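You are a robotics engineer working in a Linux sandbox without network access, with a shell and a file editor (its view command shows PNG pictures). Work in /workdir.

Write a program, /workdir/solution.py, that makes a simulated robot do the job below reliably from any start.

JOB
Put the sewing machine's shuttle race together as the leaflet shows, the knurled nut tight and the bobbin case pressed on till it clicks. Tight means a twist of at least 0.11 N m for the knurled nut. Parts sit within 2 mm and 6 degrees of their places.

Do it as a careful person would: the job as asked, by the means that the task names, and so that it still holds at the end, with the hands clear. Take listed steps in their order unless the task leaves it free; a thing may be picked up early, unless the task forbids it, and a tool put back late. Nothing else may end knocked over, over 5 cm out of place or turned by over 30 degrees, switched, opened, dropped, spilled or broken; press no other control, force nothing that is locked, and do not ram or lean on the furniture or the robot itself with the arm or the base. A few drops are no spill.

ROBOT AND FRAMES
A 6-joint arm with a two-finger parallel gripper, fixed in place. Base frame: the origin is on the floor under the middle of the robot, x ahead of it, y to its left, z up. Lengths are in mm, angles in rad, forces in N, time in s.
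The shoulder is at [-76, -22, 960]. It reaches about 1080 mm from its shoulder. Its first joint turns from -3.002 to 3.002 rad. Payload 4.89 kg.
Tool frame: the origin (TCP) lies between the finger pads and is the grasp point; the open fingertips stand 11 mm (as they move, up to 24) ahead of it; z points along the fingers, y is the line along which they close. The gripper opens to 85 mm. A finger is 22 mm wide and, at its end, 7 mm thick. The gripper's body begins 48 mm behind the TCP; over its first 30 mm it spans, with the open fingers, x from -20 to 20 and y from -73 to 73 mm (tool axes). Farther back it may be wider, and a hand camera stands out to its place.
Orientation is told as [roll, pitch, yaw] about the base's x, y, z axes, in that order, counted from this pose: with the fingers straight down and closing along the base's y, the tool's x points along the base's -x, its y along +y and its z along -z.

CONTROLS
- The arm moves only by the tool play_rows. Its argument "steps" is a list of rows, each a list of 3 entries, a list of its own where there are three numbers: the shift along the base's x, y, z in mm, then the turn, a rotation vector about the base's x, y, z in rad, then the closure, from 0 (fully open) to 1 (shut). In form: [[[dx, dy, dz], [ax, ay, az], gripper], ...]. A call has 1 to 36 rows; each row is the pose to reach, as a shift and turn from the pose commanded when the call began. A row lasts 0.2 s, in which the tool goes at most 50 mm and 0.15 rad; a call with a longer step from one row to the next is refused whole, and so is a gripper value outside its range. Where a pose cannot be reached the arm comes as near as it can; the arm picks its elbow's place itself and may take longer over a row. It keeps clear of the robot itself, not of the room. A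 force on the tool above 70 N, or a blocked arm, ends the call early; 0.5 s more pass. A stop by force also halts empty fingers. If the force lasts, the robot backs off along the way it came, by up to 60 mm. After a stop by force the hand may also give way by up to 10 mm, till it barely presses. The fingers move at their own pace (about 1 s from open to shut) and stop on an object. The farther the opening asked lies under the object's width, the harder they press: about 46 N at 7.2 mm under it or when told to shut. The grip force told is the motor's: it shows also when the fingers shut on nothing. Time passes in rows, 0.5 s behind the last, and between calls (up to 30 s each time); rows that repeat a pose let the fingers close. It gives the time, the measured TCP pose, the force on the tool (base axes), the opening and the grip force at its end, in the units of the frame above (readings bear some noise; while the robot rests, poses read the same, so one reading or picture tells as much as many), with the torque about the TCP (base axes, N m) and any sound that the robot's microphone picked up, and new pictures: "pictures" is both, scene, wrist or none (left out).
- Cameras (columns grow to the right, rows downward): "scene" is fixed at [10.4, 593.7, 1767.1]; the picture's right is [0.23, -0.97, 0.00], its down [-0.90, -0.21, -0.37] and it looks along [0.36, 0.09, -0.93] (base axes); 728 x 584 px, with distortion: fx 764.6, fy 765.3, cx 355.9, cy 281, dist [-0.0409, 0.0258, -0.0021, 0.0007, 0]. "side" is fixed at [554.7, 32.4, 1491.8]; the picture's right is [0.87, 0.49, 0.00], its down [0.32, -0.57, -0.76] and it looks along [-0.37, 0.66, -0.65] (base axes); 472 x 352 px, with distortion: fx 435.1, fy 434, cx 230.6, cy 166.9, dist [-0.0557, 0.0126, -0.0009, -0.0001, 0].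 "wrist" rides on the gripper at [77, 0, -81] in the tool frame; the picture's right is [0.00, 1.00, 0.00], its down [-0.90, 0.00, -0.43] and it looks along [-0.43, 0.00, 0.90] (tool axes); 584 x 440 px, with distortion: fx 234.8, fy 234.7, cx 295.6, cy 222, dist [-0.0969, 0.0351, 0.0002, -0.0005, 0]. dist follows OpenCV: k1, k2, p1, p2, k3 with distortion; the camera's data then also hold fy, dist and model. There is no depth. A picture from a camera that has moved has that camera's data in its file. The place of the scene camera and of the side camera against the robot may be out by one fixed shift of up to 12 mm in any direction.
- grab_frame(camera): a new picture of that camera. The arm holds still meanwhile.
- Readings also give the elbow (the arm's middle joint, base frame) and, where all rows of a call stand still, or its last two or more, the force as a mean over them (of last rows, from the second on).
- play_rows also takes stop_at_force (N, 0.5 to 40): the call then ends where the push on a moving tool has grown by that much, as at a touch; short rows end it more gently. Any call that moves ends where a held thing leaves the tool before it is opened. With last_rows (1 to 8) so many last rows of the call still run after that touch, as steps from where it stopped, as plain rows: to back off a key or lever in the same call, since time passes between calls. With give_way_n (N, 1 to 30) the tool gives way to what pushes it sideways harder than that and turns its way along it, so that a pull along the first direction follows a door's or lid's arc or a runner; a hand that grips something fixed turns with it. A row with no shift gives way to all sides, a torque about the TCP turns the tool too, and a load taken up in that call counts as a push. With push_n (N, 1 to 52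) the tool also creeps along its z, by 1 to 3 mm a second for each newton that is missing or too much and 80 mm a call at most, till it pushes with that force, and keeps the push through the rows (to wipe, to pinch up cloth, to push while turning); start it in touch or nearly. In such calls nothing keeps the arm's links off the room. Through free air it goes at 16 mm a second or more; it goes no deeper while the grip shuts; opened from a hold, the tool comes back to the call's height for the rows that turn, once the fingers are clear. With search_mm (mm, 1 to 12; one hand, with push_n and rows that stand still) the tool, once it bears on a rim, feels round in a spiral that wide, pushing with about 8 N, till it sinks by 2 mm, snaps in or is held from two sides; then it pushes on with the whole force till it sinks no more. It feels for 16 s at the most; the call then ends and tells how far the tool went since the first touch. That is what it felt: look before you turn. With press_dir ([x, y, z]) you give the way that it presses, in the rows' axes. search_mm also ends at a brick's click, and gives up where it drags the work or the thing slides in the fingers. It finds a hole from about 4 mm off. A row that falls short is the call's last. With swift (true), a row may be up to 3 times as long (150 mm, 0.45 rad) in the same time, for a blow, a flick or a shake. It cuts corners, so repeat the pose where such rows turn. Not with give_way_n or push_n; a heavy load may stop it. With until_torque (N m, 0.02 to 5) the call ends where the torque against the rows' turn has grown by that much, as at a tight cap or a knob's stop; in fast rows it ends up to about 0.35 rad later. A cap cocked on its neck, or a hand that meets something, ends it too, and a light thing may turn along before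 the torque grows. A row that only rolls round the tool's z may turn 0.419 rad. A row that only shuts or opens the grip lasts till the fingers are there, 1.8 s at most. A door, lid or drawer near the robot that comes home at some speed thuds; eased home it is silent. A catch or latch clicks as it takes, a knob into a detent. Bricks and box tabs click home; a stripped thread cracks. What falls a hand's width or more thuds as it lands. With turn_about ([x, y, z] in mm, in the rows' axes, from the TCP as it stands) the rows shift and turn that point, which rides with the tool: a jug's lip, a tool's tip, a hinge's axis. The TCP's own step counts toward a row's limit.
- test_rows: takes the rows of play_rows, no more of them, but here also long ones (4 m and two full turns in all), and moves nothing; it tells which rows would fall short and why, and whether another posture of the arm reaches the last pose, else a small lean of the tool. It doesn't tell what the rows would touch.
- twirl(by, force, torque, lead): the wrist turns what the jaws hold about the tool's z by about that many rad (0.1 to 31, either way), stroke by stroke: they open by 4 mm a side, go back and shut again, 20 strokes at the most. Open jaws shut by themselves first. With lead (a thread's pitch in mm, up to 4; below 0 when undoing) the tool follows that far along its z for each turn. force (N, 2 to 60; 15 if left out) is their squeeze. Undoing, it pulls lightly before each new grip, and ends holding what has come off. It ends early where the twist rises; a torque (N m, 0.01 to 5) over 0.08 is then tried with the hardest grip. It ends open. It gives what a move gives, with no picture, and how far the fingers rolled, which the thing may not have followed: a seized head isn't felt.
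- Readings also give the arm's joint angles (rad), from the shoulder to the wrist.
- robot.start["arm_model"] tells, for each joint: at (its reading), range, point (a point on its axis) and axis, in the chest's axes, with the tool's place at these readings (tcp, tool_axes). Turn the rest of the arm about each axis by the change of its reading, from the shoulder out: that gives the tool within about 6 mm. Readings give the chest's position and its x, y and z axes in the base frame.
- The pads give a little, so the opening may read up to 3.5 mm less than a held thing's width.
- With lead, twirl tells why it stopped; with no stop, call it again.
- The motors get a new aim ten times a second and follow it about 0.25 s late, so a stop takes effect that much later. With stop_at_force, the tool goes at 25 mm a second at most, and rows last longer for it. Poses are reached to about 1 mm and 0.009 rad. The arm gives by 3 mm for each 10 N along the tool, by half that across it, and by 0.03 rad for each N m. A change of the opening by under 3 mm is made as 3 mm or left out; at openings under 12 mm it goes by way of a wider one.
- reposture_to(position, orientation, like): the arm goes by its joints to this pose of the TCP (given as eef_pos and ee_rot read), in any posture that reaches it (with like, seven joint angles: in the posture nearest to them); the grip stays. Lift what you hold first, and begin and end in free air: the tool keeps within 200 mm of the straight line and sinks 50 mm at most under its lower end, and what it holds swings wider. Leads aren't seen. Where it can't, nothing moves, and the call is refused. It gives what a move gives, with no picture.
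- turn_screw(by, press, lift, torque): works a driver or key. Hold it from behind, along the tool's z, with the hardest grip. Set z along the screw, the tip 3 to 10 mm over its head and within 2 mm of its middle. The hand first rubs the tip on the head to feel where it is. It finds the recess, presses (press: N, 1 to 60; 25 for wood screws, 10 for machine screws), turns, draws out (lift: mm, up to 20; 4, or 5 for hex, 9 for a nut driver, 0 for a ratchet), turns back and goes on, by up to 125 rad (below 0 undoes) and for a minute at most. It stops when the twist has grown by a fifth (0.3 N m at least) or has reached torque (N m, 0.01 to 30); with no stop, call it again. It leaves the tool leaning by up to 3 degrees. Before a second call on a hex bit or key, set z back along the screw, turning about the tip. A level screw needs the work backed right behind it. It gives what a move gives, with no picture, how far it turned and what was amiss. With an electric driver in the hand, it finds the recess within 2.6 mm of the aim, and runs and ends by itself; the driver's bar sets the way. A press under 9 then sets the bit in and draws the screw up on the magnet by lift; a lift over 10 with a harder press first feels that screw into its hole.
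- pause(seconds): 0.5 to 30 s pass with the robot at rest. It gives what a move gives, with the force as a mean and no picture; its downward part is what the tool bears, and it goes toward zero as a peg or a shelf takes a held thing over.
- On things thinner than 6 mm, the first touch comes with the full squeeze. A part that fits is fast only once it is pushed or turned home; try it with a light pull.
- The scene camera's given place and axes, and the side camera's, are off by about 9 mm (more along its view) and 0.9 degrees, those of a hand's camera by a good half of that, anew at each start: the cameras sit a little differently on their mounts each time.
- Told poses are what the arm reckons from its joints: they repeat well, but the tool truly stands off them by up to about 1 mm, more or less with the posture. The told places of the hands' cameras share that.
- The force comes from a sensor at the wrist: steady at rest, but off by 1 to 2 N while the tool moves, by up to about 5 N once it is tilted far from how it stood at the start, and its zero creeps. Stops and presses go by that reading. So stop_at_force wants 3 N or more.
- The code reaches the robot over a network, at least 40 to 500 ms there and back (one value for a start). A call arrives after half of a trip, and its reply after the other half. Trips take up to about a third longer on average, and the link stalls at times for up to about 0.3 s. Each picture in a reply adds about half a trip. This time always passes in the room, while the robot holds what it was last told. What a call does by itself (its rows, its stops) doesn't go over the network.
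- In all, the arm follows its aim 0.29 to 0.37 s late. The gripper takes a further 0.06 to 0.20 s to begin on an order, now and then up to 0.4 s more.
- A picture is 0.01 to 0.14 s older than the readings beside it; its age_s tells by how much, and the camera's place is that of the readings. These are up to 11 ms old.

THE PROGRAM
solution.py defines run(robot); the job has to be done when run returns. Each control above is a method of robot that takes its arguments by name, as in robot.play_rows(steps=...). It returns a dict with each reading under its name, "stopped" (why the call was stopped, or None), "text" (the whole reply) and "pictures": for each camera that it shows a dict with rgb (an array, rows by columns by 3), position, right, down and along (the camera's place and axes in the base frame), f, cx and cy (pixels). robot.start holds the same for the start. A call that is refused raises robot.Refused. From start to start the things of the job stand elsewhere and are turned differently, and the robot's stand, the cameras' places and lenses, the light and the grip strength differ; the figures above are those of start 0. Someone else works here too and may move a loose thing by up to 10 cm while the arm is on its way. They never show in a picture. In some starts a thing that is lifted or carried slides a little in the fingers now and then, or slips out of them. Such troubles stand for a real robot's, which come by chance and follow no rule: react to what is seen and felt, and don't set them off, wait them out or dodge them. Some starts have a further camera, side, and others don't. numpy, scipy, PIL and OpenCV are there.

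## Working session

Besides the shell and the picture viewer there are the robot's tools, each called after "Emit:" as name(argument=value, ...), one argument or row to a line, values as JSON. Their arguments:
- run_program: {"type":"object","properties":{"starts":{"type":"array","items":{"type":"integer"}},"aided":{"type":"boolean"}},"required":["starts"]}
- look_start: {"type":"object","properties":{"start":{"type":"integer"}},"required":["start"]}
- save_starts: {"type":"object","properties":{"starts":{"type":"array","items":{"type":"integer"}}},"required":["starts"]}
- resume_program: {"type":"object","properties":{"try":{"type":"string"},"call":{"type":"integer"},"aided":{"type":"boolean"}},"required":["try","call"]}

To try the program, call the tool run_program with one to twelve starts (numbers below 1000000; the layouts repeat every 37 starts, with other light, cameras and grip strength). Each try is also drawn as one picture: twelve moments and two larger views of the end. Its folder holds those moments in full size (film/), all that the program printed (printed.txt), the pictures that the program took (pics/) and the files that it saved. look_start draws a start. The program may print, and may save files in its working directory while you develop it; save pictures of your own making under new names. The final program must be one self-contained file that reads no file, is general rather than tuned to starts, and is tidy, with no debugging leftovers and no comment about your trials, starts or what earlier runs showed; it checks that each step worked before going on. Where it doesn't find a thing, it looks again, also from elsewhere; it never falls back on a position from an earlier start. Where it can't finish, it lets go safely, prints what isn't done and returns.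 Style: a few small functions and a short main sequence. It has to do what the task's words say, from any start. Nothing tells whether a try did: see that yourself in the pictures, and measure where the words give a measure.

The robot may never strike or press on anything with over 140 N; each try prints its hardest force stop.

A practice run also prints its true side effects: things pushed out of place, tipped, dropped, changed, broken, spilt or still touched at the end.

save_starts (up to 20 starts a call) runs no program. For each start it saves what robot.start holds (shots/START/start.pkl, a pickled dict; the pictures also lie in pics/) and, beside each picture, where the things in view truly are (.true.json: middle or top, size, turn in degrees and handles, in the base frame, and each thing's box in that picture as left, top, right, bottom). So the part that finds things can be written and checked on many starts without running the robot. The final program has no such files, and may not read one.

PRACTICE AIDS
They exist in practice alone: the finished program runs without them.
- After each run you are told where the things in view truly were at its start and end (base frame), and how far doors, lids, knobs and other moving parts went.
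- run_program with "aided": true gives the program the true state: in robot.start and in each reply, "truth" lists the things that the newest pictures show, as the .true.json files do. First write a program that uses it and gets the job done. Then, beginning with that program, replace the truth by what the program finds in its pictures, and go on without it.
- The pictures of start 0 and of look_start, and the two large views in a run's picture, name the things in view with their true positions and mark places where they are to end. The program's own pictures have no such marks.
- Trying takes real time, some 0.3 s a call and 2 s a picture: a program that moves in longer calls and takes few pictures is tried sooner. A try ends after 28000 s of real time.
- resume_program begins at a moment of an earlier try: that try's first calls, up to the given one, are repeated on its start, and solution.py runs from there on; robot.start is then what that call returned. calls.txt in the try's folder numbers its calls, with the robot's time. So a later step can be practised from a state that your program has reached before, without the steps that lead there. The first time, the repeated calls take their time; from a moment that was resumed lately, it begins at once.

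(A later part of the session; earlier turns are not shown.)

View /workdir/v/a.png

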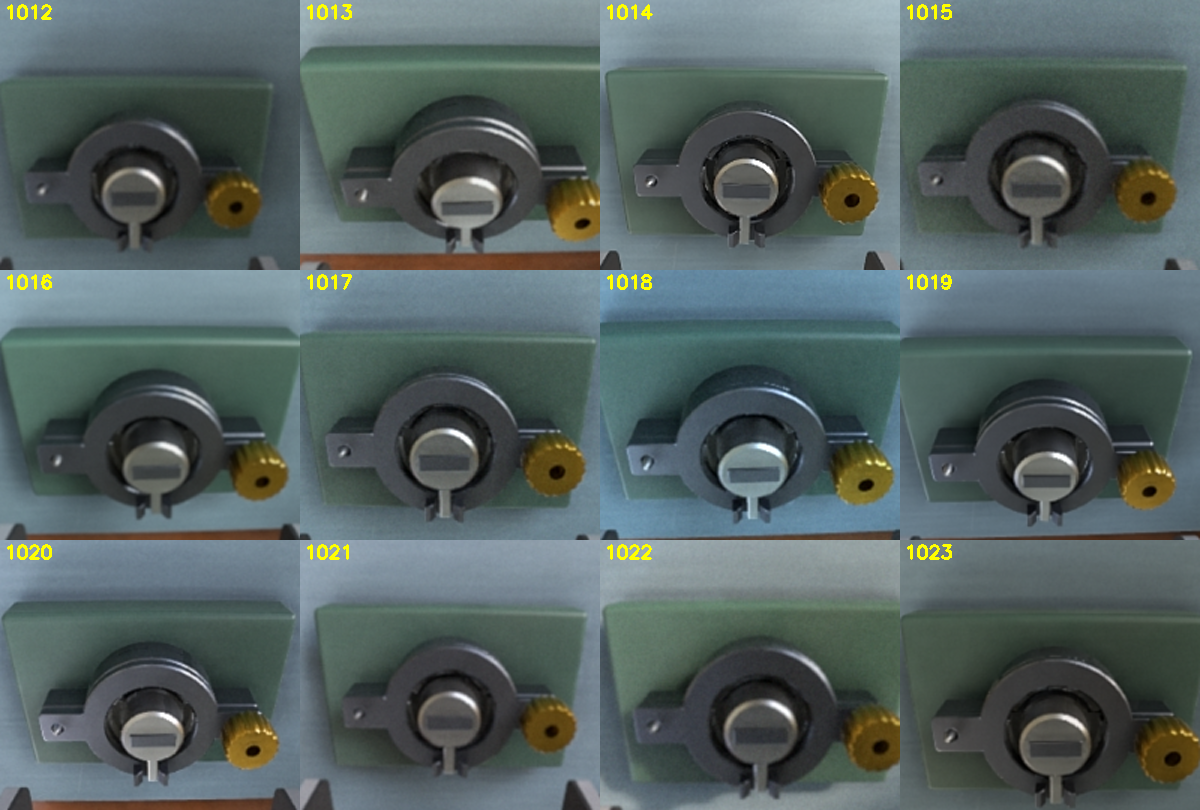

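```bash
cd /workdir && md5sum solution.py && wc -l solution.py && grep -n -E "open\(|imread|imwrite|pickle|truth|np\.load|np\.save" solution.py; ls
```

```text
c05362b092b59900643b55708aa96d12  solution.py
1206 solution.py
aim.pkl
build.py
bundle.pkl
cal.pkl
cands.pkl
chk.py
clean.py
collect.py
core.py
data.py
dev.py
dev_crash.py
dev_resume.py
devlib.py
fits0.pkl
fits1.pkl
g1.py
g2.py
g3.py
g4.py
g5.py
geo.py
ih.pkl
moved.py
nutset.pkl
o0.txt
o1.txt
par4.pkl
par_race.pkl
pics
runs
shots
show.py
sol_prev.py
solution.py
solution_v1_12of12.txt
src
st.py
start0
summ.py
t1.py
t10.py
t11.py
t12.py
t13.py
t14.py
t15.py
t16.py
t17.py
t18.py
t19.py
t2.py
t20.py
t21.py
t22.py
t23.py
t24.py
t25.py
t26.py
t27.py
t28.py
t29.py
t3.py
t30.py
t31.py
t32.py
t33.py
t4.py
t40.py
t41.py
t42.py
t43.py
t44.py
t45.py
t46.py
t47.py
t48.py
t49.py
t5.py
t50.py
t51.py
t52.py
t53.py
t6.py
t7.py
t8.py
t9.py
v
```

Emit:
run_program(
  starts=[1024,1025,1026,1027,1028,1029,1030,1031,1032,1033,1034,1035],
  aided=false,
)

```text
start 1024: the program ran to its end; ended at 675 s after 211 calls; force stops 0; side effects: none; picture: runs/024_start1024/film.png
truly, at the start (base frame, mm): shuttle hook middle [353.0, 779.0, 768.0], turned 84.0 degrees; orange bobbin middle [413.0, 654.0, 781.0], turned -45.0 degrees; race ring middle [651.0, 528.0, 778.0], turned -105.0 degrees; knurled nut middle [404.0, 601.0, 775.0], turned 128.0 degrees; bobbin case middle [333.0, 671.0, 776.0], turned 71.0 degrees; shuttle race block middle [519.0, 619.0, 792.0], turned -45.0 degrees; shuttle race work board middle [512.0, 612.0, 768.0], turned -45.0 degrees
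truly, at the end (base frame, mm): shuttle hook middle [522.0, 622.0, 803.0], turned -45.0 degrees; orange bobbin middle [520.0, 620.0, 806.0], turned -46.0 degrees; race ring middle [520.0, 619.0, 809.0], turned -45.0 degrees; knurled nut middle [493.0, 646.0, 816.0], turned 100.0 degrees; bobbin case middle [525.0, 624.0, 809.0], turned -46.0 degrees; shuttle race block middle [520.0, 619.0, 792.0], turned -45.0 degrees; shuttle race work board middle [512.0, 612.0, 768.0], turned -45.0 degrees; shuttle race leaflet middle [629.0, 856.0, 891.0], turned -45.0 degrees; left table drawer middle [432.0, 715.0, 666.0], slid to 0.0 (shut 0.0, open 240.0)
truly, parts that move: left table drawer slides from 0 (shut) to 240 (open) mm: 0 at the start, 0 to 0 on the way, 0 at the end; table leaf turns from 0 (shut) to 119 (open) degrees: -0 at the start, -0 to -0 on the way, -0 at the end; foot pressure screw turns from -180 (shut) to 180 (open) degrees: 0 at the start, 0 to 0 on the way, 0 at the end; needle bar slides from -3 (shut) to 29 (open) mm: 29 at the start, 29 to 29 on the way, 29 at the end; presser foot slides from 0 (shut) to 10 (open) mm: 1 at the start, 1 to 1 on the way, 1 at the end; thread tension dial turns from -120 (shut) to 120 (open) degrees: 0 at the start, 0 to 0 on the way, 0 at the end
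The shuttle race is together.

start 1025: the program ran to its end; ended at 778 s after 256 calls; force stops 0; side effects: none; picture: runs/024_start1025/film.png
truly, at the start (base frame, mm): shuttle hook middle [317.0, 683.0, 777.0], turned 58.0 degrees; orange bobbin middle [343.0, 725.0, 781.0], turned -45.0 degrees; race ring middle [601.0, 627.0, 778.0], turned -135.0 degrees; knurled nut middle [402.0, 767.0, 775.0], turned -131.0 degrees; bobbin case middle [335.0, 884.0, 767.0], turned -38.0 degrees
truly, at the end (base frame, mm): shuttle hook middle [452.0, 692.0, 803.0], turned -44.0 degrees; orange bobbin middle [450.0, 690.0, 806.0], turned -46.0 degrees; race ring middle [449.0, 690.0, 809.0], turned -45.0 degrees; knurled nut middle [422.0, 716.0, 816.0], turned -146.0 degrees; bobbin case middle [454.0, 695.0, 809.0], turned -44.0 degrees; shuttle race block middle [449.0, 690.0, 792.0], turned -45.0 degrees; shuttle race work board middle [442.0, 682.0, 768.0], turned -45.0 degrees; shuttle race leaflet middle [558.0, 926.0, 891.0], turned -45.0 degrees; left table drawer middle [362.0, 786.0, 666.0], slid to 0.0 (shut 0.0, open 240.0)
truly, parts that move: left table drawer slides from 0 (shut) to 240 (open) mm: 0 at the start, 0 to 0 on the way, 0 at the end; table leaf turns from 0 (shut) to 119 (open) degrees: -0 at the start, -0 to -0 on the way, -0 at the end; thread take-up lever slides from -35 (shut) to 12 (open) mm: -35 at the start, -35 to -35 on the way, -35 at the end; needle bar slides from -3 (shut) to 29 (open) mm: 29 at the start, 29 to 29 on the way, 29 at the end; thread tension dial turns from -120 (shut) to 120 (open) degrees: 0 at the start, 0 to 0 on the way, 0 at the end; presser foot slides from 0 (shut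) to 10 (open) mm: 1 at the start, 1 to 1 on the way, 1 at the end; slide plate slides from 0 (shut) to 52 (open) mm: 0 at the start, 0 to 0 on the way, 0 at the end
Trying again: the knurled nut slipped out.
The shuttle race is together.

start 1026: the program ran to its end; ended at 833 s after 252 calls; force stops 0; side effects: none; picture: runs/024_start1026/film.png
truly, at the start (base frame, mm): shuttle hook middle [493.0, 464.0, 777.0], turned 106.0 degrees; orange bobbin middle [272.0, 654.0, 781.0], turned -45.0 degrees; race ring middle [459.0, 688.0, 770.0], turned 132.0 degrees; knurled nut middle [438.0, 437.0, 775.0], turned 29.0 degrees; bobbin case middle [380.0, 763.0, 767.0], turned -148.0 degrees; shuttle race block middle [378.0, 619.0, 792.0], turned -45.0 degrees; shuttle race work board middle [371.0, 612.0, 768.0], turned -45.0 degrees; shuttle race leaflet middle [487.0, 856.0, 891.0], turned -45.0 degrees; left table drawer middle [291.0, 715.0, 666.0], slid to 0.0 (shut 0.0, open 240.0)
truly, at the end (base frame, mm): shuttle hook middle [381.0, 622.0, 803.0], turned -47.0 degrees; orange bobbin middle [378.0, 619.0, 806.0], turned -45.0 degrees; race ring middle [379.0, 619.0, 809.0], turned -45.0 degrees; knurled nut middle [351.0, 646.0, 816.0], turned 13.0 degrees; bobbin case middle [383.0, 624.0, 809.0], turned -43.0 degrees; shuttle race block middle [378.0, 619.0, 792.0], turned -45.0 degrees; shuttle race work board middle [371.0, 612.0, 768.0], turned -45.0 degrees; shuttle race leaflet middle [487.0, 856.0, 891.0], turned -45.0 degrees; left table drawer middle [291.0, 715.0, 666.0], slid to 0.0 (shut 0.0, open 240.0); phone pouch middle [768.0, 710.0, 765.0], its own corners [[631.0, 624.0, 759.0], [698.0, 557.0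, 759.0], [894.0, 744.0, 761.0], [815.0, 850.0, 764.0]], 100% lying open
truly, parts that move: left table drawer slides from 0 (shut) to 240 (open) mm: 0 at the start, 0 to 0 on the way, 0 at the end; table leaf turns from 0 (shut) to 119 (open) degrees: -0 at the start, -0 to -0 on the way, -0 at the end; thread take-up lever slides from -35 (shut) to 12 (open) mm: -35 at the start, -35 to -35 on the way, -35 at the end; needle bar slides from -3 (shut) to 29 (open) mm: 29 at the start, 29 to 29 on the way, 29 at the end; thread tension dial turns from -120 (shut) to 120 (open) degrees: 0 at the start, 0 to 0 on the way, 0 at the end; foot pressure screw turns from -180 (shut) to 180 (open) degrees: 0 at the start, 0 to 0 on the way, 0 at the end; presser foot slides from 0 (shut) to 10 (open) mm: 1 at the start, 1 to 1 on the way, 1 at the end; slide plate slides from 0 (shut) to 52 (open) mm: 0 at the start, 0 to 0 on the way, 0 at the end
Trying again: a move was stopped.
The shuttle race is together.

start 1027: the program ran to its end; ended at 742 s after 211 calls; force stops 0; side effects: none; picture: runs/024_start1027/film.png
truly, at the start (base frame, mm): shuttle hook middle [469.0, 712.0, 777.0], turned -148.0 degrees; orange bobbin middle [343.0, 654.0, 781.0], turned -45.0 degrees; race ring middle [564.0, 412.0, 769.0], turned 9.0 degrees; knurled nut middle [670.0, 607.0, 766.0], turned -105.0 degrees; bobbin case middle [346.0, 782.0, 776.0], turned -146.0 degrees
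truly, at the end (base frame, mm): shuttle hook middle [452.0, 622.0, 803.0], turned -47.0 degrees; orange bobbin middle [449.0, 620.0, 806.0], turned -46.0 degrees; race ring middle [449.0, 620.0, 809.0], turned -45.0 degrees; knurled nut middle [422.0, 646.0, 816.0], turned -119.0 degrees; bobbin case middle [454.0, 625.0, 809.0], turned -44.0 degrees; shuttle race block middle [449.0, 619.0, 792.0], turned -45.0 degrees; shuttle race work board middle [442.0, 612.0, 768.0], turned -45.0 degrees; shuttle race leaflet middle [558.0, 856.0, 891.0], turned -45.0 degrees; left table drawer middle [361.0, 715.0, 666.0], slid to 0.0 (shut 0.0, open 240.0)
truly, parts that move: left table drawer slides from 0 (shut) to 240 (open) mm: 0 at the start, 0 to 0 on the way, 0 at the end; table leaf turns from 0 (shut) to 119 (open) degrees: -0 at the start, -0 to -0 on the way, -0 at the end; thread take-up lever slides from -35 (shut) to 12 (open) mm: -35 at the start, -35 to -35 on the way, -35 at the end; needle bar slides from -3 (shut) to 29 (open) mm: 29 at the start, 29 to 29 on the way, 29 at the end; thread tension dial turns from -120 (shut) to 120 (open) degrees: 0 at the start, 0 to 0 on the way, 0 at the end; foot pressure screw turns from -180 (shut) to 180 (open) degrees: 0 at the start, 0 to 0 on the way, 0 at the end; presser foot slides from 0 (shut) to 10 (open) mm: 1 at the start, 1 to 1 on the way, 1 at the end; slide plate slides from 0 (shut) to 52 (open) mm: 0 at the start, 0 to 0 on the way, 0 at the end
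The shuttle race is together.

start 1028: the program ran to its end; ended at 654 s after 207 calls; force stops 0; side effects: none; picture: runs/024_start1028/film.png
truly, at the start (base frame, mm): shuttle hook middle [319.0, 731.0, 773.0], turned -5.0 degrees; orange bobbin middle [414.0, 654.0, 781.0], turned -45.0 degrees; race ring middle [671.0, 456.0, 769.0], turned -135.0 degrees; knurled nut middle [390.0, 603.0, 775.0], turned 118.0 degrees; bobbin case middle [553.0, 458.0, 776.0], turned -47.0 degrees; shuttle race block middle [520.0, 619.0, 792.0], turned -45.0 degrees; shuttle race work board middle [513.0, 612.0, 768.0], turned -45.0 degrees
truly, at the end (base frame, mm): shuttle hook middle [522.0, 622.0, 803.0], turned -46.0 degrees; orange bobbin middle [520.0, 619.0, 806.0], turned -46.0 degrees; race ring middle [520.0, 619.0, 809.0], turned -46.0 degrees; knurled nut middle [493.0, 646.0, 816.0], turned 107.0 degrees; bobbin case middle [525.0, 624.0, 809.0], turned -44.0 degrees; shuttle race block middle [520.0, 619.0, 792.0], turned -45.0 degrees; shuttle race work board middle [513.0, 612.0, 768.0], turned -45.0 degrees; shuttle race leaflet middle [629.0, 856.0, 891.0], turned -45.0 degrees; left table drawer middle [432.0, 715.0, 666.0], slid to 0.0 (shut 0.0, open 240.0); phone pouch middle [909.0, 710.0, 765.0], its own corners [[773.0, 623.0, 759.0], [839.0, 557.0, 759.0], [1036.0, 744.0, 761.0], [957.0, 849.0, 764.0]], 100% lying open
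truly, parts that move: left table drawer slides from 0 (shut) to 240 (open) mm: 0 at the start, 0 to 0 on the way, 0 at the end; table leaf turns from 0 (shut) to 119 (open) degrees: -0 at the start, -0 to -0 on the way, -0 at the end; needle bar slides from -3 (shut) to 29 (open) mm: 29 at the start, 29 to 29 on the way, 29 at the end; thread tension dial turns from -120 (shut) to 120 (open) degrees: 0 at the start, 0 to 0 on the way, 0 at the end; presser foot slides from 0 (shut) to 10 (open) mm: 1 at the start, 1 to 1 on the way, 1 at the end; slide plate slides from 0 (shut) to 52 (open) mm: 0 at the start, 0 to 0 on the way, 0 at the end
The shuttle race is together.

start 1029: the program ran to its end; ended at 752 s after 248 calls; force stops 0; side effects: none; picture: runs/024_start1029/film.png
truly, at the start (base frame, mm): shuttle hook middle [154.0, 767.0, 774.0], turned 84.0 degrees; orange bobbin middle [237.0, 690.0, 781.0], turned -45.0 degrees; race ring middle [460.0, 481.0, 772.0], turned 117.0 degrees; knurled nut middle [567.0, 651.0, 766.0], turned 36.0 degrees; bobbin case middle [219.0, 806.0, 776.0], turned -155.0 degrees; shuttle race block middle [343.0, 654.0, 792.0], turned -45.0 degrees; shuttle race work board middle [336.0, 647.0, 768.0], turned -45.0 degrees
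truly, at the end (base frame, mm): shuttle hook middle [346.0, 658.0, 803.0], turned -45.0 degrees; orange bobbin middle [343.0, 656.0, 806.0], turned -51.0 degrees; race ring middle [343.0, 655.0, 809.0], turned -45.0 degrees; knurled nut middle [316.0, 682.0, 816.0], turned 15.0 degrees; bobbin case middle [348.0, 660.0, 809.0], turned -44.0 degrees; shuttle race block middle [343.0, 655.0, 792.0], turned -45.0 degrees; shuttle race work board middle [336.0, 647.0, 768.0], turned -45.0 degrees; shuttle race leaflet middle [452.0, 891.0, 891.0], turned -45.0 degrees; left table drawer middle [255.0, 751.0, 666.0], slid to 0.0 (shut 0.0, open 240.0)
truly, parts that move: left table drawer slides from 0 (shut) to 240 (open) mm: 0 at the start, 0 to 0 on the way, 0 at the end; table leaf turns from 0 (shut) to 119 (open) degrees: -0 at the start, -0 to -0 on the way, -0 at the end; needle bar slides from -3 (shut) to 29 (open) mm: 29 at the start, 29 to 29 on the way, 29 at the end; presser foot slides from 0 (shut) to 10 (open) mm: 1 at the start, 1 to 1 on the way, 1 at the end; slide plate slides from 0 (shut) to 52 (open) mm: 0 at the start, 0 to 0 on the way, 0 at the end; stitch length lever turns from 30 (shut) to -28 (open) degrees: 22 at the start, 22 to 22 on the way, 22 at the end; thread tension dial turns from -120 (shut) to 120 (open) degrees: 0 at the start, 0 to 0 on the way, 0 at the end
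Trying again: the bobbin case slipped out.
The shuttle race is together.

start 1030: the program ran to its end; ended at 872 s after 255 calls; force stops 0; side effects: none; picture: runs/024_start1030/film.png
truly, at the start (base frame, mm): shuttle hook middle [173.0, 749.0, 768.0], turned 32.0 degrees; orange bobbin middle [272.0, 654.0, 781.0], turned -45.0 degrees; race ring middle [460.0, 413.0, 772.0], turned -23.0 degrees; knurled nut middle [385.0, 461.0, 775.0], turned 122.0 degrees; bobbin case middle [264.0, 837.0, 768.0], turned 55.0 degrees
truly, at the end (base frame, mm): shuttle hook middle [381.0, 622.0, 803.0], turned -46.0 degrees; orange bobbin middle [379.0, 620.0, 806.0], turned -47.0 degrees; race ring middle [379.0, 618.0, 809.0], turned -45.0 degrees; knurled nut middle [351.0, 646.0, 816.0], turned 106.0 degrees; bobbin case middle [383.0, 624.0, 809.0], turned -45.0 degrees; shuttle race block middle [378.0, 619.0, 792.0], turned -45.0 degrees; shuttle race work board middle [371.0, 612.0, 768.0], turned -45.0 degrees; shuttle race leaflet middle [488.0, 856.0, 891.0], turned -45.0 degrees; left table drawer middle [291.0, 715.0, 666.0], slid to 0.0 (shut 0.0, open 240.0)
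truly, parts that move: left table drawer slides from 0 (shut) to 240 (open) mm: 0 at the start, 0 to 0 on the way, 0 at the end; table leaf turns from 0 (shut) to 119 (open) degrees: -0 at the start, -0 to -0 on the way, -0 at the end; presser foot slides from 0 (shut) to 10 (open) mm: 1 at the start, 1 to 1 on the way, 1 at the end; slide plate slides from 0 (shut) to 52 (open) mm: 0 at the start, 0 to 0 on the way, 0 at the end; needle bar slides from -3 (shut) to 29 (open) mm: 29 at the start, 29 to 29 on the way, 29 at the end; stitch length lever turns from 30 (shut) to -28 (open) degrees: 22 at the start, 22 to 22 on the way, 22 at the end
Trying again: the race ring is no longer where it was.
The shuttle race is together.

start 1031: the program ran to its end; ended at 752 s after 208 calls; force stops 0; side effects: none; picture: runs/024_start1031/film.png
truly, at the start (base frame, mm): shuttle hook middle [362.0, 561.0, 777.0], turned -32.0 degrees; orange bobbin middle [414.0, 583.0, 781.0], turned -45.0 degrees; race ring middle [446.0, 686.0, 779.0], turned -49.0 degrees; knurled nut middle [286.0, 709.0, 766.0], turned 40.0 degrees; bobbin case middle [489.0, 442.0, 776.0], turned 132.0 degrees; shuttle race block middle [520.0, 548.0, 792.0], turned -45.0 degrees; shuttle race work board middle [513.0, 541.0, 768.0], turned -45.0 degrees; left table drawer middle [432.0, 644.0, 666.0], slid to 0.0 (shut 0.0, open 240.0); shuttle race leaflet middle [629.0, 785.0, 891.0], turned -45.0 degrees
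truly, at the end (base frame, mm): shuttle hook middle [523.0, 551.0, 803.0], turned -45.0 degrees; orange bobbin middle [521.0, 549.0, 806.0], turned -45.0 degrees; race ring middle [521.0, 548.0, 809.0], turned -45.0 degrees; knurled nut middle [493.0, 575.0, 816.0], turned 26.0 degrees; bobbin case middle [525.0, 553.0, 809.0], turned -44.0 degrees; shuttle race block middle [520.0, 548.0, 792.0], turned -45.0 degrees; shuttle race work board middle [513.0, 541.0, 768.0], turned -45.0 degrees; shuttle race leaflet middle [629.0, 785.0, 891.0], turned -45.0 degrees; left table drawer middle [432.0, 644.0, 666.0], slid to 0.0 (shut 0.0, open 240.0); phone pouch middle [909.0, 639.0, 765.0], its own corners [[773.0, 553.0, 759.0], [839.0, 486.0, 759.0], [1036.0, 673.0, 761.0], [957.0, 779.0, 764.0]], 100% lying open
truly, parts that move: left table drawer slides from 0 (shut) to 240 (open) mm: 0 at the start, 0 to 0 on the way, 0 at the end; table leaf turns from 0 (shut) to 119 (open) degrees: -0 at the start, -0 to -0 on the way, -0 at the end; stitch length lever turns from 30 (shut) to -28 (open) degrees: 22 at the start, 22 to 22 on the way, 22 at the end; needle bar slides from -3 (shut) to 29 (open) mm: 29 at the start, 29 to 29 on the way, 29 at the end; presser foot slides from 0 (shut) to 10 (open) mm: 1 at the start, 1 to 1 on the way, 1 at the end
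The shuttle race is together.

start 1032: the program ran to its end; ended at 694 s after 209 calls; force stops 0; side effects: none; picture: runs/024_start1032/film.png
truly, at the start (base frame, mm): shuttle hook middle [856.0, 292.0, 768.0], turned -146.0 degrees; orange bobbin middle [855.0, 170.0, 781.0], turned -90.0 degrees; race ring middle [875.0, -62.0, 773.0], turned -99.0 degrees; knurled nut middle [834.0, -180.0, 766.0], turned -64.0 degrees; bobbin case middle [956.0, 282.0, 767.0], turned 113.0 degrees; shuttle race block middle [905.0, 70.0, 792.0], turned -90.0 degrees; shuttle race work board middle [895.0, 70.0, 768.0], turned -90.0 degrees
truly, at the end (base frame, mm): shuttle hook middle [908.0, 70.0, 803.0], turned -90.0 degrees; orange bobbin middle [905.0, 70.0, 806.0], turned -90.0 degrees; race ring middle [905.0, 70.0, 809.0], turned -90.0 degrees; knurled nut middle [905.0, 108.0, 816.0], turned -79.0 degrees; bobbin case middle [912.0, 70.0, 809.0], turned -90.0 degrees; shuttle race block middle [905.0, 70.0, 792.0], turned -90.0 degrees; shuttle race work board middle [895.0, 70.0, 768.0], turned -90.0 degrees; shuttle race leaflet middle [1150.0, 159.0, 891.0], turned -91.0 degrees; left table drawer middle [911.0, 200.0, 666.0], slid to 0.0 (shut 0.0, open 240.0); phone pouch middle [1245.0, -141.0, 765.0], its own corners [[1087.0, -106.0, 759.0], [1087.0, -200.0, 759.0], [1358.0, -207.0, 761.0], [1377.0, -76.0, 764.0]], 100% lying open
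truly, parts that move: left table drawer slides from 0 (shut) to 240 (open) mm: 0 at the start, 0 to 0 on the way, 0 at the end; table leaf turns from 0 (shut) to 119 (open) degrees: -0 at the start, -0 to -0 on the way, -0 at the end; needle bar slides from -3 (shut) to 29 (open) mm: 29 at the start, 29 to 29 on the way, 29 at the end; thread tension dial turns from -120 (shut) to 120 (open) degrees: 0 at the start, 0 to 0 on the way, 0 at the end; presser foot slides from 0 (shut) to 10 (open) mm: 1 at the start, 1 to 1 on the way, 1 at the end; stitch length lever turns from 30 (shut) to -28 (open) degrees: 22 at the start, 22 to 22 on the way, 22 at the end; thread take-up lever slides from -35 (shut) to 12 (open) mm: -35 at the start, -35 to -35 on the way, -35 at the end
The shuttle race is together.

start 1033: the program ran to its end; ended at 864 s after 284 calls; force stops 0; side effects: none; picture: runs/024_start1033/film.png
truly, at the start (base frame, mm): shuttle hook middle [252.0, 760.0, 768.0], turned -171.0 degrees; orange bobbin middle [308.0, 619.0, 781.0], turned -45.0 degrees; race ring middle [604.0, 456.0, 769.0], turned 9.0 degrees; knurled nut middle [490.0, 384.0, 775.0], turned 78.0 degrees; bobbin case middle [473.0, 715.0, 767.0], turned 50.0 degrees; shuttle race block middle [414.0, 583.0, 792.0], turned -45.0 degrees; shuttle race work board middle [407.0, 576.0, 768.0], turned -45.0 degrees
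truly, at the end (base frame, mm): shuttle hook middle [416.0, 587.0, 803.0], turned -44.0 degrees; orange bobbin middle [413.0, 584.0, 806.0], turned -47.0 degrees; race ring middle [414.0, 583.0, 809.0], turned -45.0 degrees; knurled nut middle [387.0, 611.0, 816.0], turned 64.0 degrees; bobbin case middle [418.0, 589.0, 809.0], turned -44.0 degrees; shuttle race block middle [414.0, 584.0, 792.0], turned -45.0 degrees; shuttle race work board middle [407.0, 576.0, 768.0], turned -45.0 degrees; shuttle race leaflet middle [524.0, 821.0, 891.0], turned -45.0 degrees; left table drawer middle [326.0, 680.0, 666.0], slid to 0.0 (shut 0.0, open 240.0); phone pouch middle [803.0, 675.0, 765.0], its own corners [[667.0, 588.0, 759.0], [733.0, 521.0, 759.0], [930.0, 708.0, 761.0], [850.0, 814.0, 764.0]], 100% lying open
truly, parts that move: left table drawer slides from 0 (shut) to 240 (open) mm: 0 at the start, 0 to 0 on the way, 0 at the end; table leaf turns from 0 (shut) to 119 (open) degrees: -0 at the start, -0 to -0 on the way, -0 at the end; thread take-up lever slides from -35 (shut) to 12 (open) mm: -35 at the start, -35 to -35 on the way, -35 at the end; needle bar slides from -3 (shut) to 29 (open) mm: 29 at the start, 29 to 29 on the way, 29 at the end; thread tension dial turns from -120 (shut) to 120 (open) degrees: 0 at the start, 0 to 0 on the way, 0 at the end; foot pressure screw turns from -180 (shut) to 180 (open) degrees: 0 at the start, 0 to 0 on the way, 0 at the end; presser foot slides from 0 (shut) to 10 (open) mm: 1 at the start, 1 to 1 on the way, 1 at the end; slide plate slides from 0 (shut) to 52 (open) mm: 0 at the start, 0 to 0 on the way, 0 at the end
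The shuttle race is together.

start 1034: the program ran to its end; ended at 666 s after 206 calls; force stops 0; side effects: none; picture: runs/024_start1034/film.png
truly, at the start (base frame, mm): shuttle hook middle [445.0, 501.0, 777.0], turned 86.0 degrees; orange bobbin middle [308.0, 689.0, 781.0], turned -45.0 degrees; race ring middle [605.0, 553.0, 772.0], turned 94.0 degrees; knurled nut middle [323.0, 590.0, 775.0], turned 75.0 degrees; bobbin case middle [225.0, 743.0, 776.0], turned -30.0 degrees; shuttle race block middle [414.0, 654.0, 792.0], turned -45.0 degrees; shuttle race work board middle [407.0, 647.0, 768.0], turned -45.0 degrees
truly, at the end (base frame, mm): shuttle hook middle [417.0, 657.0, 803.0], turned -48.0 degrees; orange bobbin middle [414.0, 655.0, 806.0], turned -71.0 degrees; race ring middle [414.0, 655.0, 809.0], turned -45.0 degrees; knurled nut middle [387.0, 681.0, 816.0], turned 60.0 degrees; bobbin case middle [419.0, 660.0, 809.0], turned -47.0 degrees; shuttle race block middle [414.0, 654.0, 792.0], turned -45.0 degrees; shuttle race work board middle [407.0, 647.0, 768.0], turned -45.0 degrees; shuttle race leaflet middle [523.0, 891.0, 891.0], turned -45.0 degrees; left table drawer middle [326.0, 750.0, 666.0], slid to 0.0 (shut 0.0, open 240.0); phone pouch middle [803.0, 745.0, 765.0], its own corners [[667.0, 659.0, 759.0], [733.0, 592.0, 759.0], [930.0, 779.0, 761.0], [850.0, 885.0, 764.0]], 100% lying open
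truly, parts that move: left table drawer slides from 0 (shut) to 240 (open) mm: 0 at the start, 0 to 0 on the way, 0 at the end; table leaf turns from 0 (shut) to 119 (open) degrees: -0 at the start, -0 to -0 on the way, -0 at the end; thread take-up lever slides from -35 (shut) to 12 (open) mm: -35 at the start, -35 to -35 on the way, -35 at the end; needle bar slides from -3 (shut) to 29 (open) mm: 29 at the start, 29 to 29 on the way, 29 at the end; thread tension dial turns from -120 (shut) to 120 (open) degrees: 0 at the start, 0 to 0 on the way, 0 at the end; foot pressure screw turns from -180 (shut) to 180 (open) degrees: 0 at the start, 0 to 0 on the way, 0 at the end; presser foot slides from 0 (shut) to 10 (open) mm: 1 at the start, 1 to 1 on the way, 1 at the end; slide plate slides from 0 (shut) to 52 (open) mm: 0 at the start, 0 to 0 on the way, 0 at the end
The shuttle race is together.

start 1035: the program ran to its end; ended at 826 s after 257 calls; force stops 0; side effects: none; picture: runs/024_start1035/film.png
truly, at the start (base frame, mm): shuttle hook middle [647.0, 571.0, 783.0], turned 141.0 degrees; orange bobbin middle [413.0, 654.0, 781.0], turned -45.0 degrees; race ring middle [624.0, 442.0, 773.0], turned 126.0 degrees; knurled nut middle [405.0, 765.0, 775.0], turned -141.0 degrees; bobbin case middle [518.0, 497.0, 776.0], turned -72.0 degrees
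truly, at the end (base frame, mm): shuttle hook middle [523.0, 622.0, 803.0], turned -44.0 degrees; orange bobbin middle [520.0, 620.0, 806.0], turned -44.0 degrees; race ring middle [520.0, 619.0, 809.0], turned -45.0 degrees; knurled nut middle [493.0, 646.0, 816.0], turned -162.0 degrees; bobbin case middle [525.0, 624.0, 809.0], turned -44.0 degrees; shuttle race block middle [520.0, 619.0, 792.0], turned -45.0 degrees; shuttle race work board middle [513.0, 612.0, 768.0], turned -45.0 degrees; shuttle race leaflet middle [629.0, 856.0, 891.0], turned -45.0 degrees; left table drawer middle [432.0, 715.0, 666.0], slid to 0.0 (shut 0.0, open 240.0)
truly, parts that move: left table drawer slides from 0 (shut) to 240 (open) mm: 0 at the start, 0 to 0 on the way, 0 at the end; table leaf turns from 0 (shut) to 119 (open) degrees: -0 at the start, -0 to -0 on the way, -0 at the end; needle bar slides from -3 (shut) to 29 (open) mm: 29 at the start, 29 to 29 on the way, 29 at the end; foot pressure screw turns from -180 (shut) to 180 (open) degrees: 0 at the start, 0 to 0 on the way, 0 at the end; presser foot slides from 0 (shut) to 10 (open) mm: 1 at the start, 1 to 1 on the way, 1 at the end; thread take-up lever slides from -35 (shut) to 12 (open) mm: -35 at the start, -35 to -35 on the way, -35 at the end; thread tension dial turns from -120 (shut) to 120 (open) degrees: 0 at the start, 0 to 0 on the way, 0 at the end; stitch length lever turns from 30 (shut) to -28 (open) degrees: 22 at the start, 22 to 22 on the way, 22 at the end
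The shuttle race is together.
```

```bash
cd /workdir && md5sum solution.py && ls runs/024_start1026 && ls runs/024_start1026/pics | tail -5 && head -c 2500 runs/024_start1026/calls.txt; echo; echo ----; cat chk.py | head -60; echo ----; cat summ.py | head -60
```

```text
c05362b092b59900643b55708aa96d12  solution.py
calls.txt
film
film.png
pics
printed.txt
solution.py
291_wrist.png
293_wrist.json
293_wrist.png
296_wrist.json
296_wrist.png
1 0.2 s grab_frame
2 6.1 s play_rows
3 6.4 s grab_frame
4 12.5 s play_rows
5 12.8 s grab_frame
6 18.6 s play_rows
7 21.2 s play_rows
8 21.5 s grab_frame
9 25.2 s play_rows
10 25.6 s grab_frame
11 30.3 s play_rows
12 30.6 s grab_frame
13 36.9 s play_rows
14 37.2 s grab_frame
15 43.8 s play_rows
16 44.0 s grab_frame
17 49.1 s play_rows
18 49.4 s grab_frame
19 63.7 s play_rows
20 64.0 s grab_frame
21 68.8 s play_rows
22 69.1 s grab_frame
23 71.6 s play_rows
24 72.0 s grab_frame
25 82.9 s play_rows
26 83.1 s grab_frame
27 88.1 s play_rows
28 88.3 s grab_frame
29 93.1 s play_rows
30 93.4 s grab_frame
31 104.1 s play_rows
32 105.3 s play_rows
33 105.7 s grab_frame
34 107.9 s play_rows
35 110.0 s play_rows
36 110.3 s grab_frame
37 112.3 s play_rows
38 113.7 s play_rows
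39 119.1 s play_rows
40 120.4 s play_rows
41 124.5 s play_rows
42 125.7 s play_rows
43 126.0 s grab_frame
44 128.0 s play_rows
45 128.4 s grab_frame
46 129.7 s play_rows
47 130.0 s grab_frame
48 136.6 s play_rows
49 138.4 s play_rows
50 140.4 s play_rows
51 143.0 s play_rows
52 144.4 s play_rows
53 144.7 s grab_frame
54 149.5 s play_rows
55 149.8 s grab_frame
56 154.6 s play_rows
57 154.9 s grab_frame
58 164.4 s play_rows
59 164.8 s grab_frame
60 169.6 s play_rows
61 169.8 s grab_frame
62 174.6 s play_rows
63 174.9 s grab_frame
64 185.3 s play_rows
65 190.1 s play_rows
66 190.5 s grab_frame
67 192.7 s play_rows
68 194.9 s play_rows
69 195.2 s grab_frame
70 197.2 s play_rows
71 198.5 s play_rows
72 200.0 s play_rows
73 201.2 s play_rows
74 202.6 s play_rows
75 203.7 s play_rows
76 204.2 s grab_frame
77 206.0 s play_rows
78 206.2 s grab_frame
79 207.6 s play_rows
80 207.9 s grab_frame
81 214.7 s play_rows
82 216.5 s play_rows
83 218.5 s play_rows
84 220.9 s play_rows
85 225.8 s play_rows
86 226.1 s grab_frame
87 230.8 s play_rows
88 231.1 s grab_frame
89 235.9 s play_rows
90 236.2 s grab_frame
91 242.2 s play_rows
92 242.5 s grab_frame
93 247.3 s play_rows
94 247.6 s grab_frame
95 252.4 s play_rows
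96 252.7 s grab_frame
97 266.0 s play_rows
98 271.4 s play_rows
99 274.3 s play_rows
100 275.6 s play_rows
101 275.9 s grab_frame
102 278.1 s play_rows
103 280.3 s play_rows
104 280.6 s grab_frame
105 282.6 s play_rows
106 284.0 s play_rows
107 288.6 s play_rows
108 290.6 s play_rows
109 292.5 s play_rows
110 295.4 s play_rows
111 299.6 s play_rows
112 299.9 s grab_frame
113 304.8 s play_rows
114 305.1 s grab_frame
115 309.9 s play_rows
116 310.2 s grab_frame
117 320.6 s play_rows
118 323.7 s play_rows
119
----
import sys,glob,re
for d in sorted(glob.glob(f'runs/{sys.argv[1]}_*')):
    print(d, open(d+'/printed.txt').read().strip().replace('\n',' | ')[:300])
----
import pickle, json, numpy as np, sys
for i in range(40):
    s=pickle.load(open(f'shots/{i}/start.pkl','rb'))
    T={}
    for c in s['pictures']:
        for t in json.load(open(f'shots/{i}/pics/000_{c}.true.json'))['things']: T[t['name']]=t
    b=T['orange bobbin']; a=np.radians(b['yaw']); R=np.array([[np.cos(a),-np.sin(a)],[np.sin(a),np.cos(a)]])
    o=np.array(b['centre'][:2])-R@np.array([-100,-50]) 
    out=f"{i:2d} {len(s['pictures'])} blk{np.round(o).astype(int)} {b['yaw']:.0f} sh{np.round(s['arm_model']['point'][0]).astype(int)[:1]} cz{s['chest position'][2]:.0f}"
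    for n in ['shuttle hook','race ring','knurled nut','bobbin case']:
        t=T.get(n)
        if t is None: out+=' | none'; continue
        l=R.T@(np.array(t['centre'][:2])-o)
        out+=f" | {n.split()[1][:4]} {l[0]:4.0f},{l[1]:4.0f},{t['centre'][2]:.0f} y{(t['yaw']-b['yaw']+180)%360-180:4.0f} t{t['tilt']:3d}"
    print(out, [k for k in T if k not in ('shuttle hook','race ring','knurled nut','bobbin case','orange bobbin','shuttle race block','shuttle race work board')])
```

```bash
cd /workdir && for s in $(seq 1024 1035); do echo "=== $s"; cat runs/024_start$s/printed.txt; grep -n -i -E "twirl|click|slid|slip|left the|thud|crack|blocked" runs/024_start$s/calls.txt | cut -c1-260; done | head -200
```

```text
=== 1024
The shuttle race is together.
148:148 419.3 s twirl
149:149 482.3 s twirl
150:150 516.6 s twirl
=== 1025
Trying again: the knurled nut slipped out.
The shuttle race is together.
172:172 470.1 s twirl
173:173 532.4 s twirl
174:174 558.7 s twirl
=== 1026
Trying again: a move was stopped.
The shuttle race is together.
169:169 502.9 s twirl
170:170 568.6 s twirl
171:171 603.7 s twirl
=== 1027
The shuttle race is together.
151:151 472.3 s twirl
152:152 535.7 s twirl
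153:153 571.1 s twirl
=== 1028
The shuttle race is together.
148:148 408.6 s twirl
149:149 470.8 s twirl
150:150 505.3 s twirl
=== 1029
Trying again: the bobbin case slipped out.
The shuttle race is together.
150:150 415.6 s twirl
151:151 478.9 s twirl
152:152 516.0 s twirl
=== 1030
Trying again: the race ring is no longer where it was.
The shuttle race is together.
172:172 537.6 s twirl
173:173 600.9 s twirl
174:174 637.3 s twirl
=== 1031
The shuttle race is together.
146:146 459.2 s twirl
147:147 523.7 s twirl
148:148 559.2 s twirl
=== 1032
The shuttle race is together.
146:146 431.8 s twirl
147:147 493.1 s twirl
148:148 526.5 s twirl
=== 1033
The shuttle race is together.
142:142 414.6 s twirl
143:143 476.5 s twirl
144:144 510.6 s twirl
=== 1034
The shuttle race is together.
141:141 412.3 s twirl
142:142 475.5 s twirl
143:143 510.2 s twirl
=== 1035
The shuttle race is together.
197:197 577.8 s twirl
198:198 642.2 s twirl
199:199 677.1 s twirl
```

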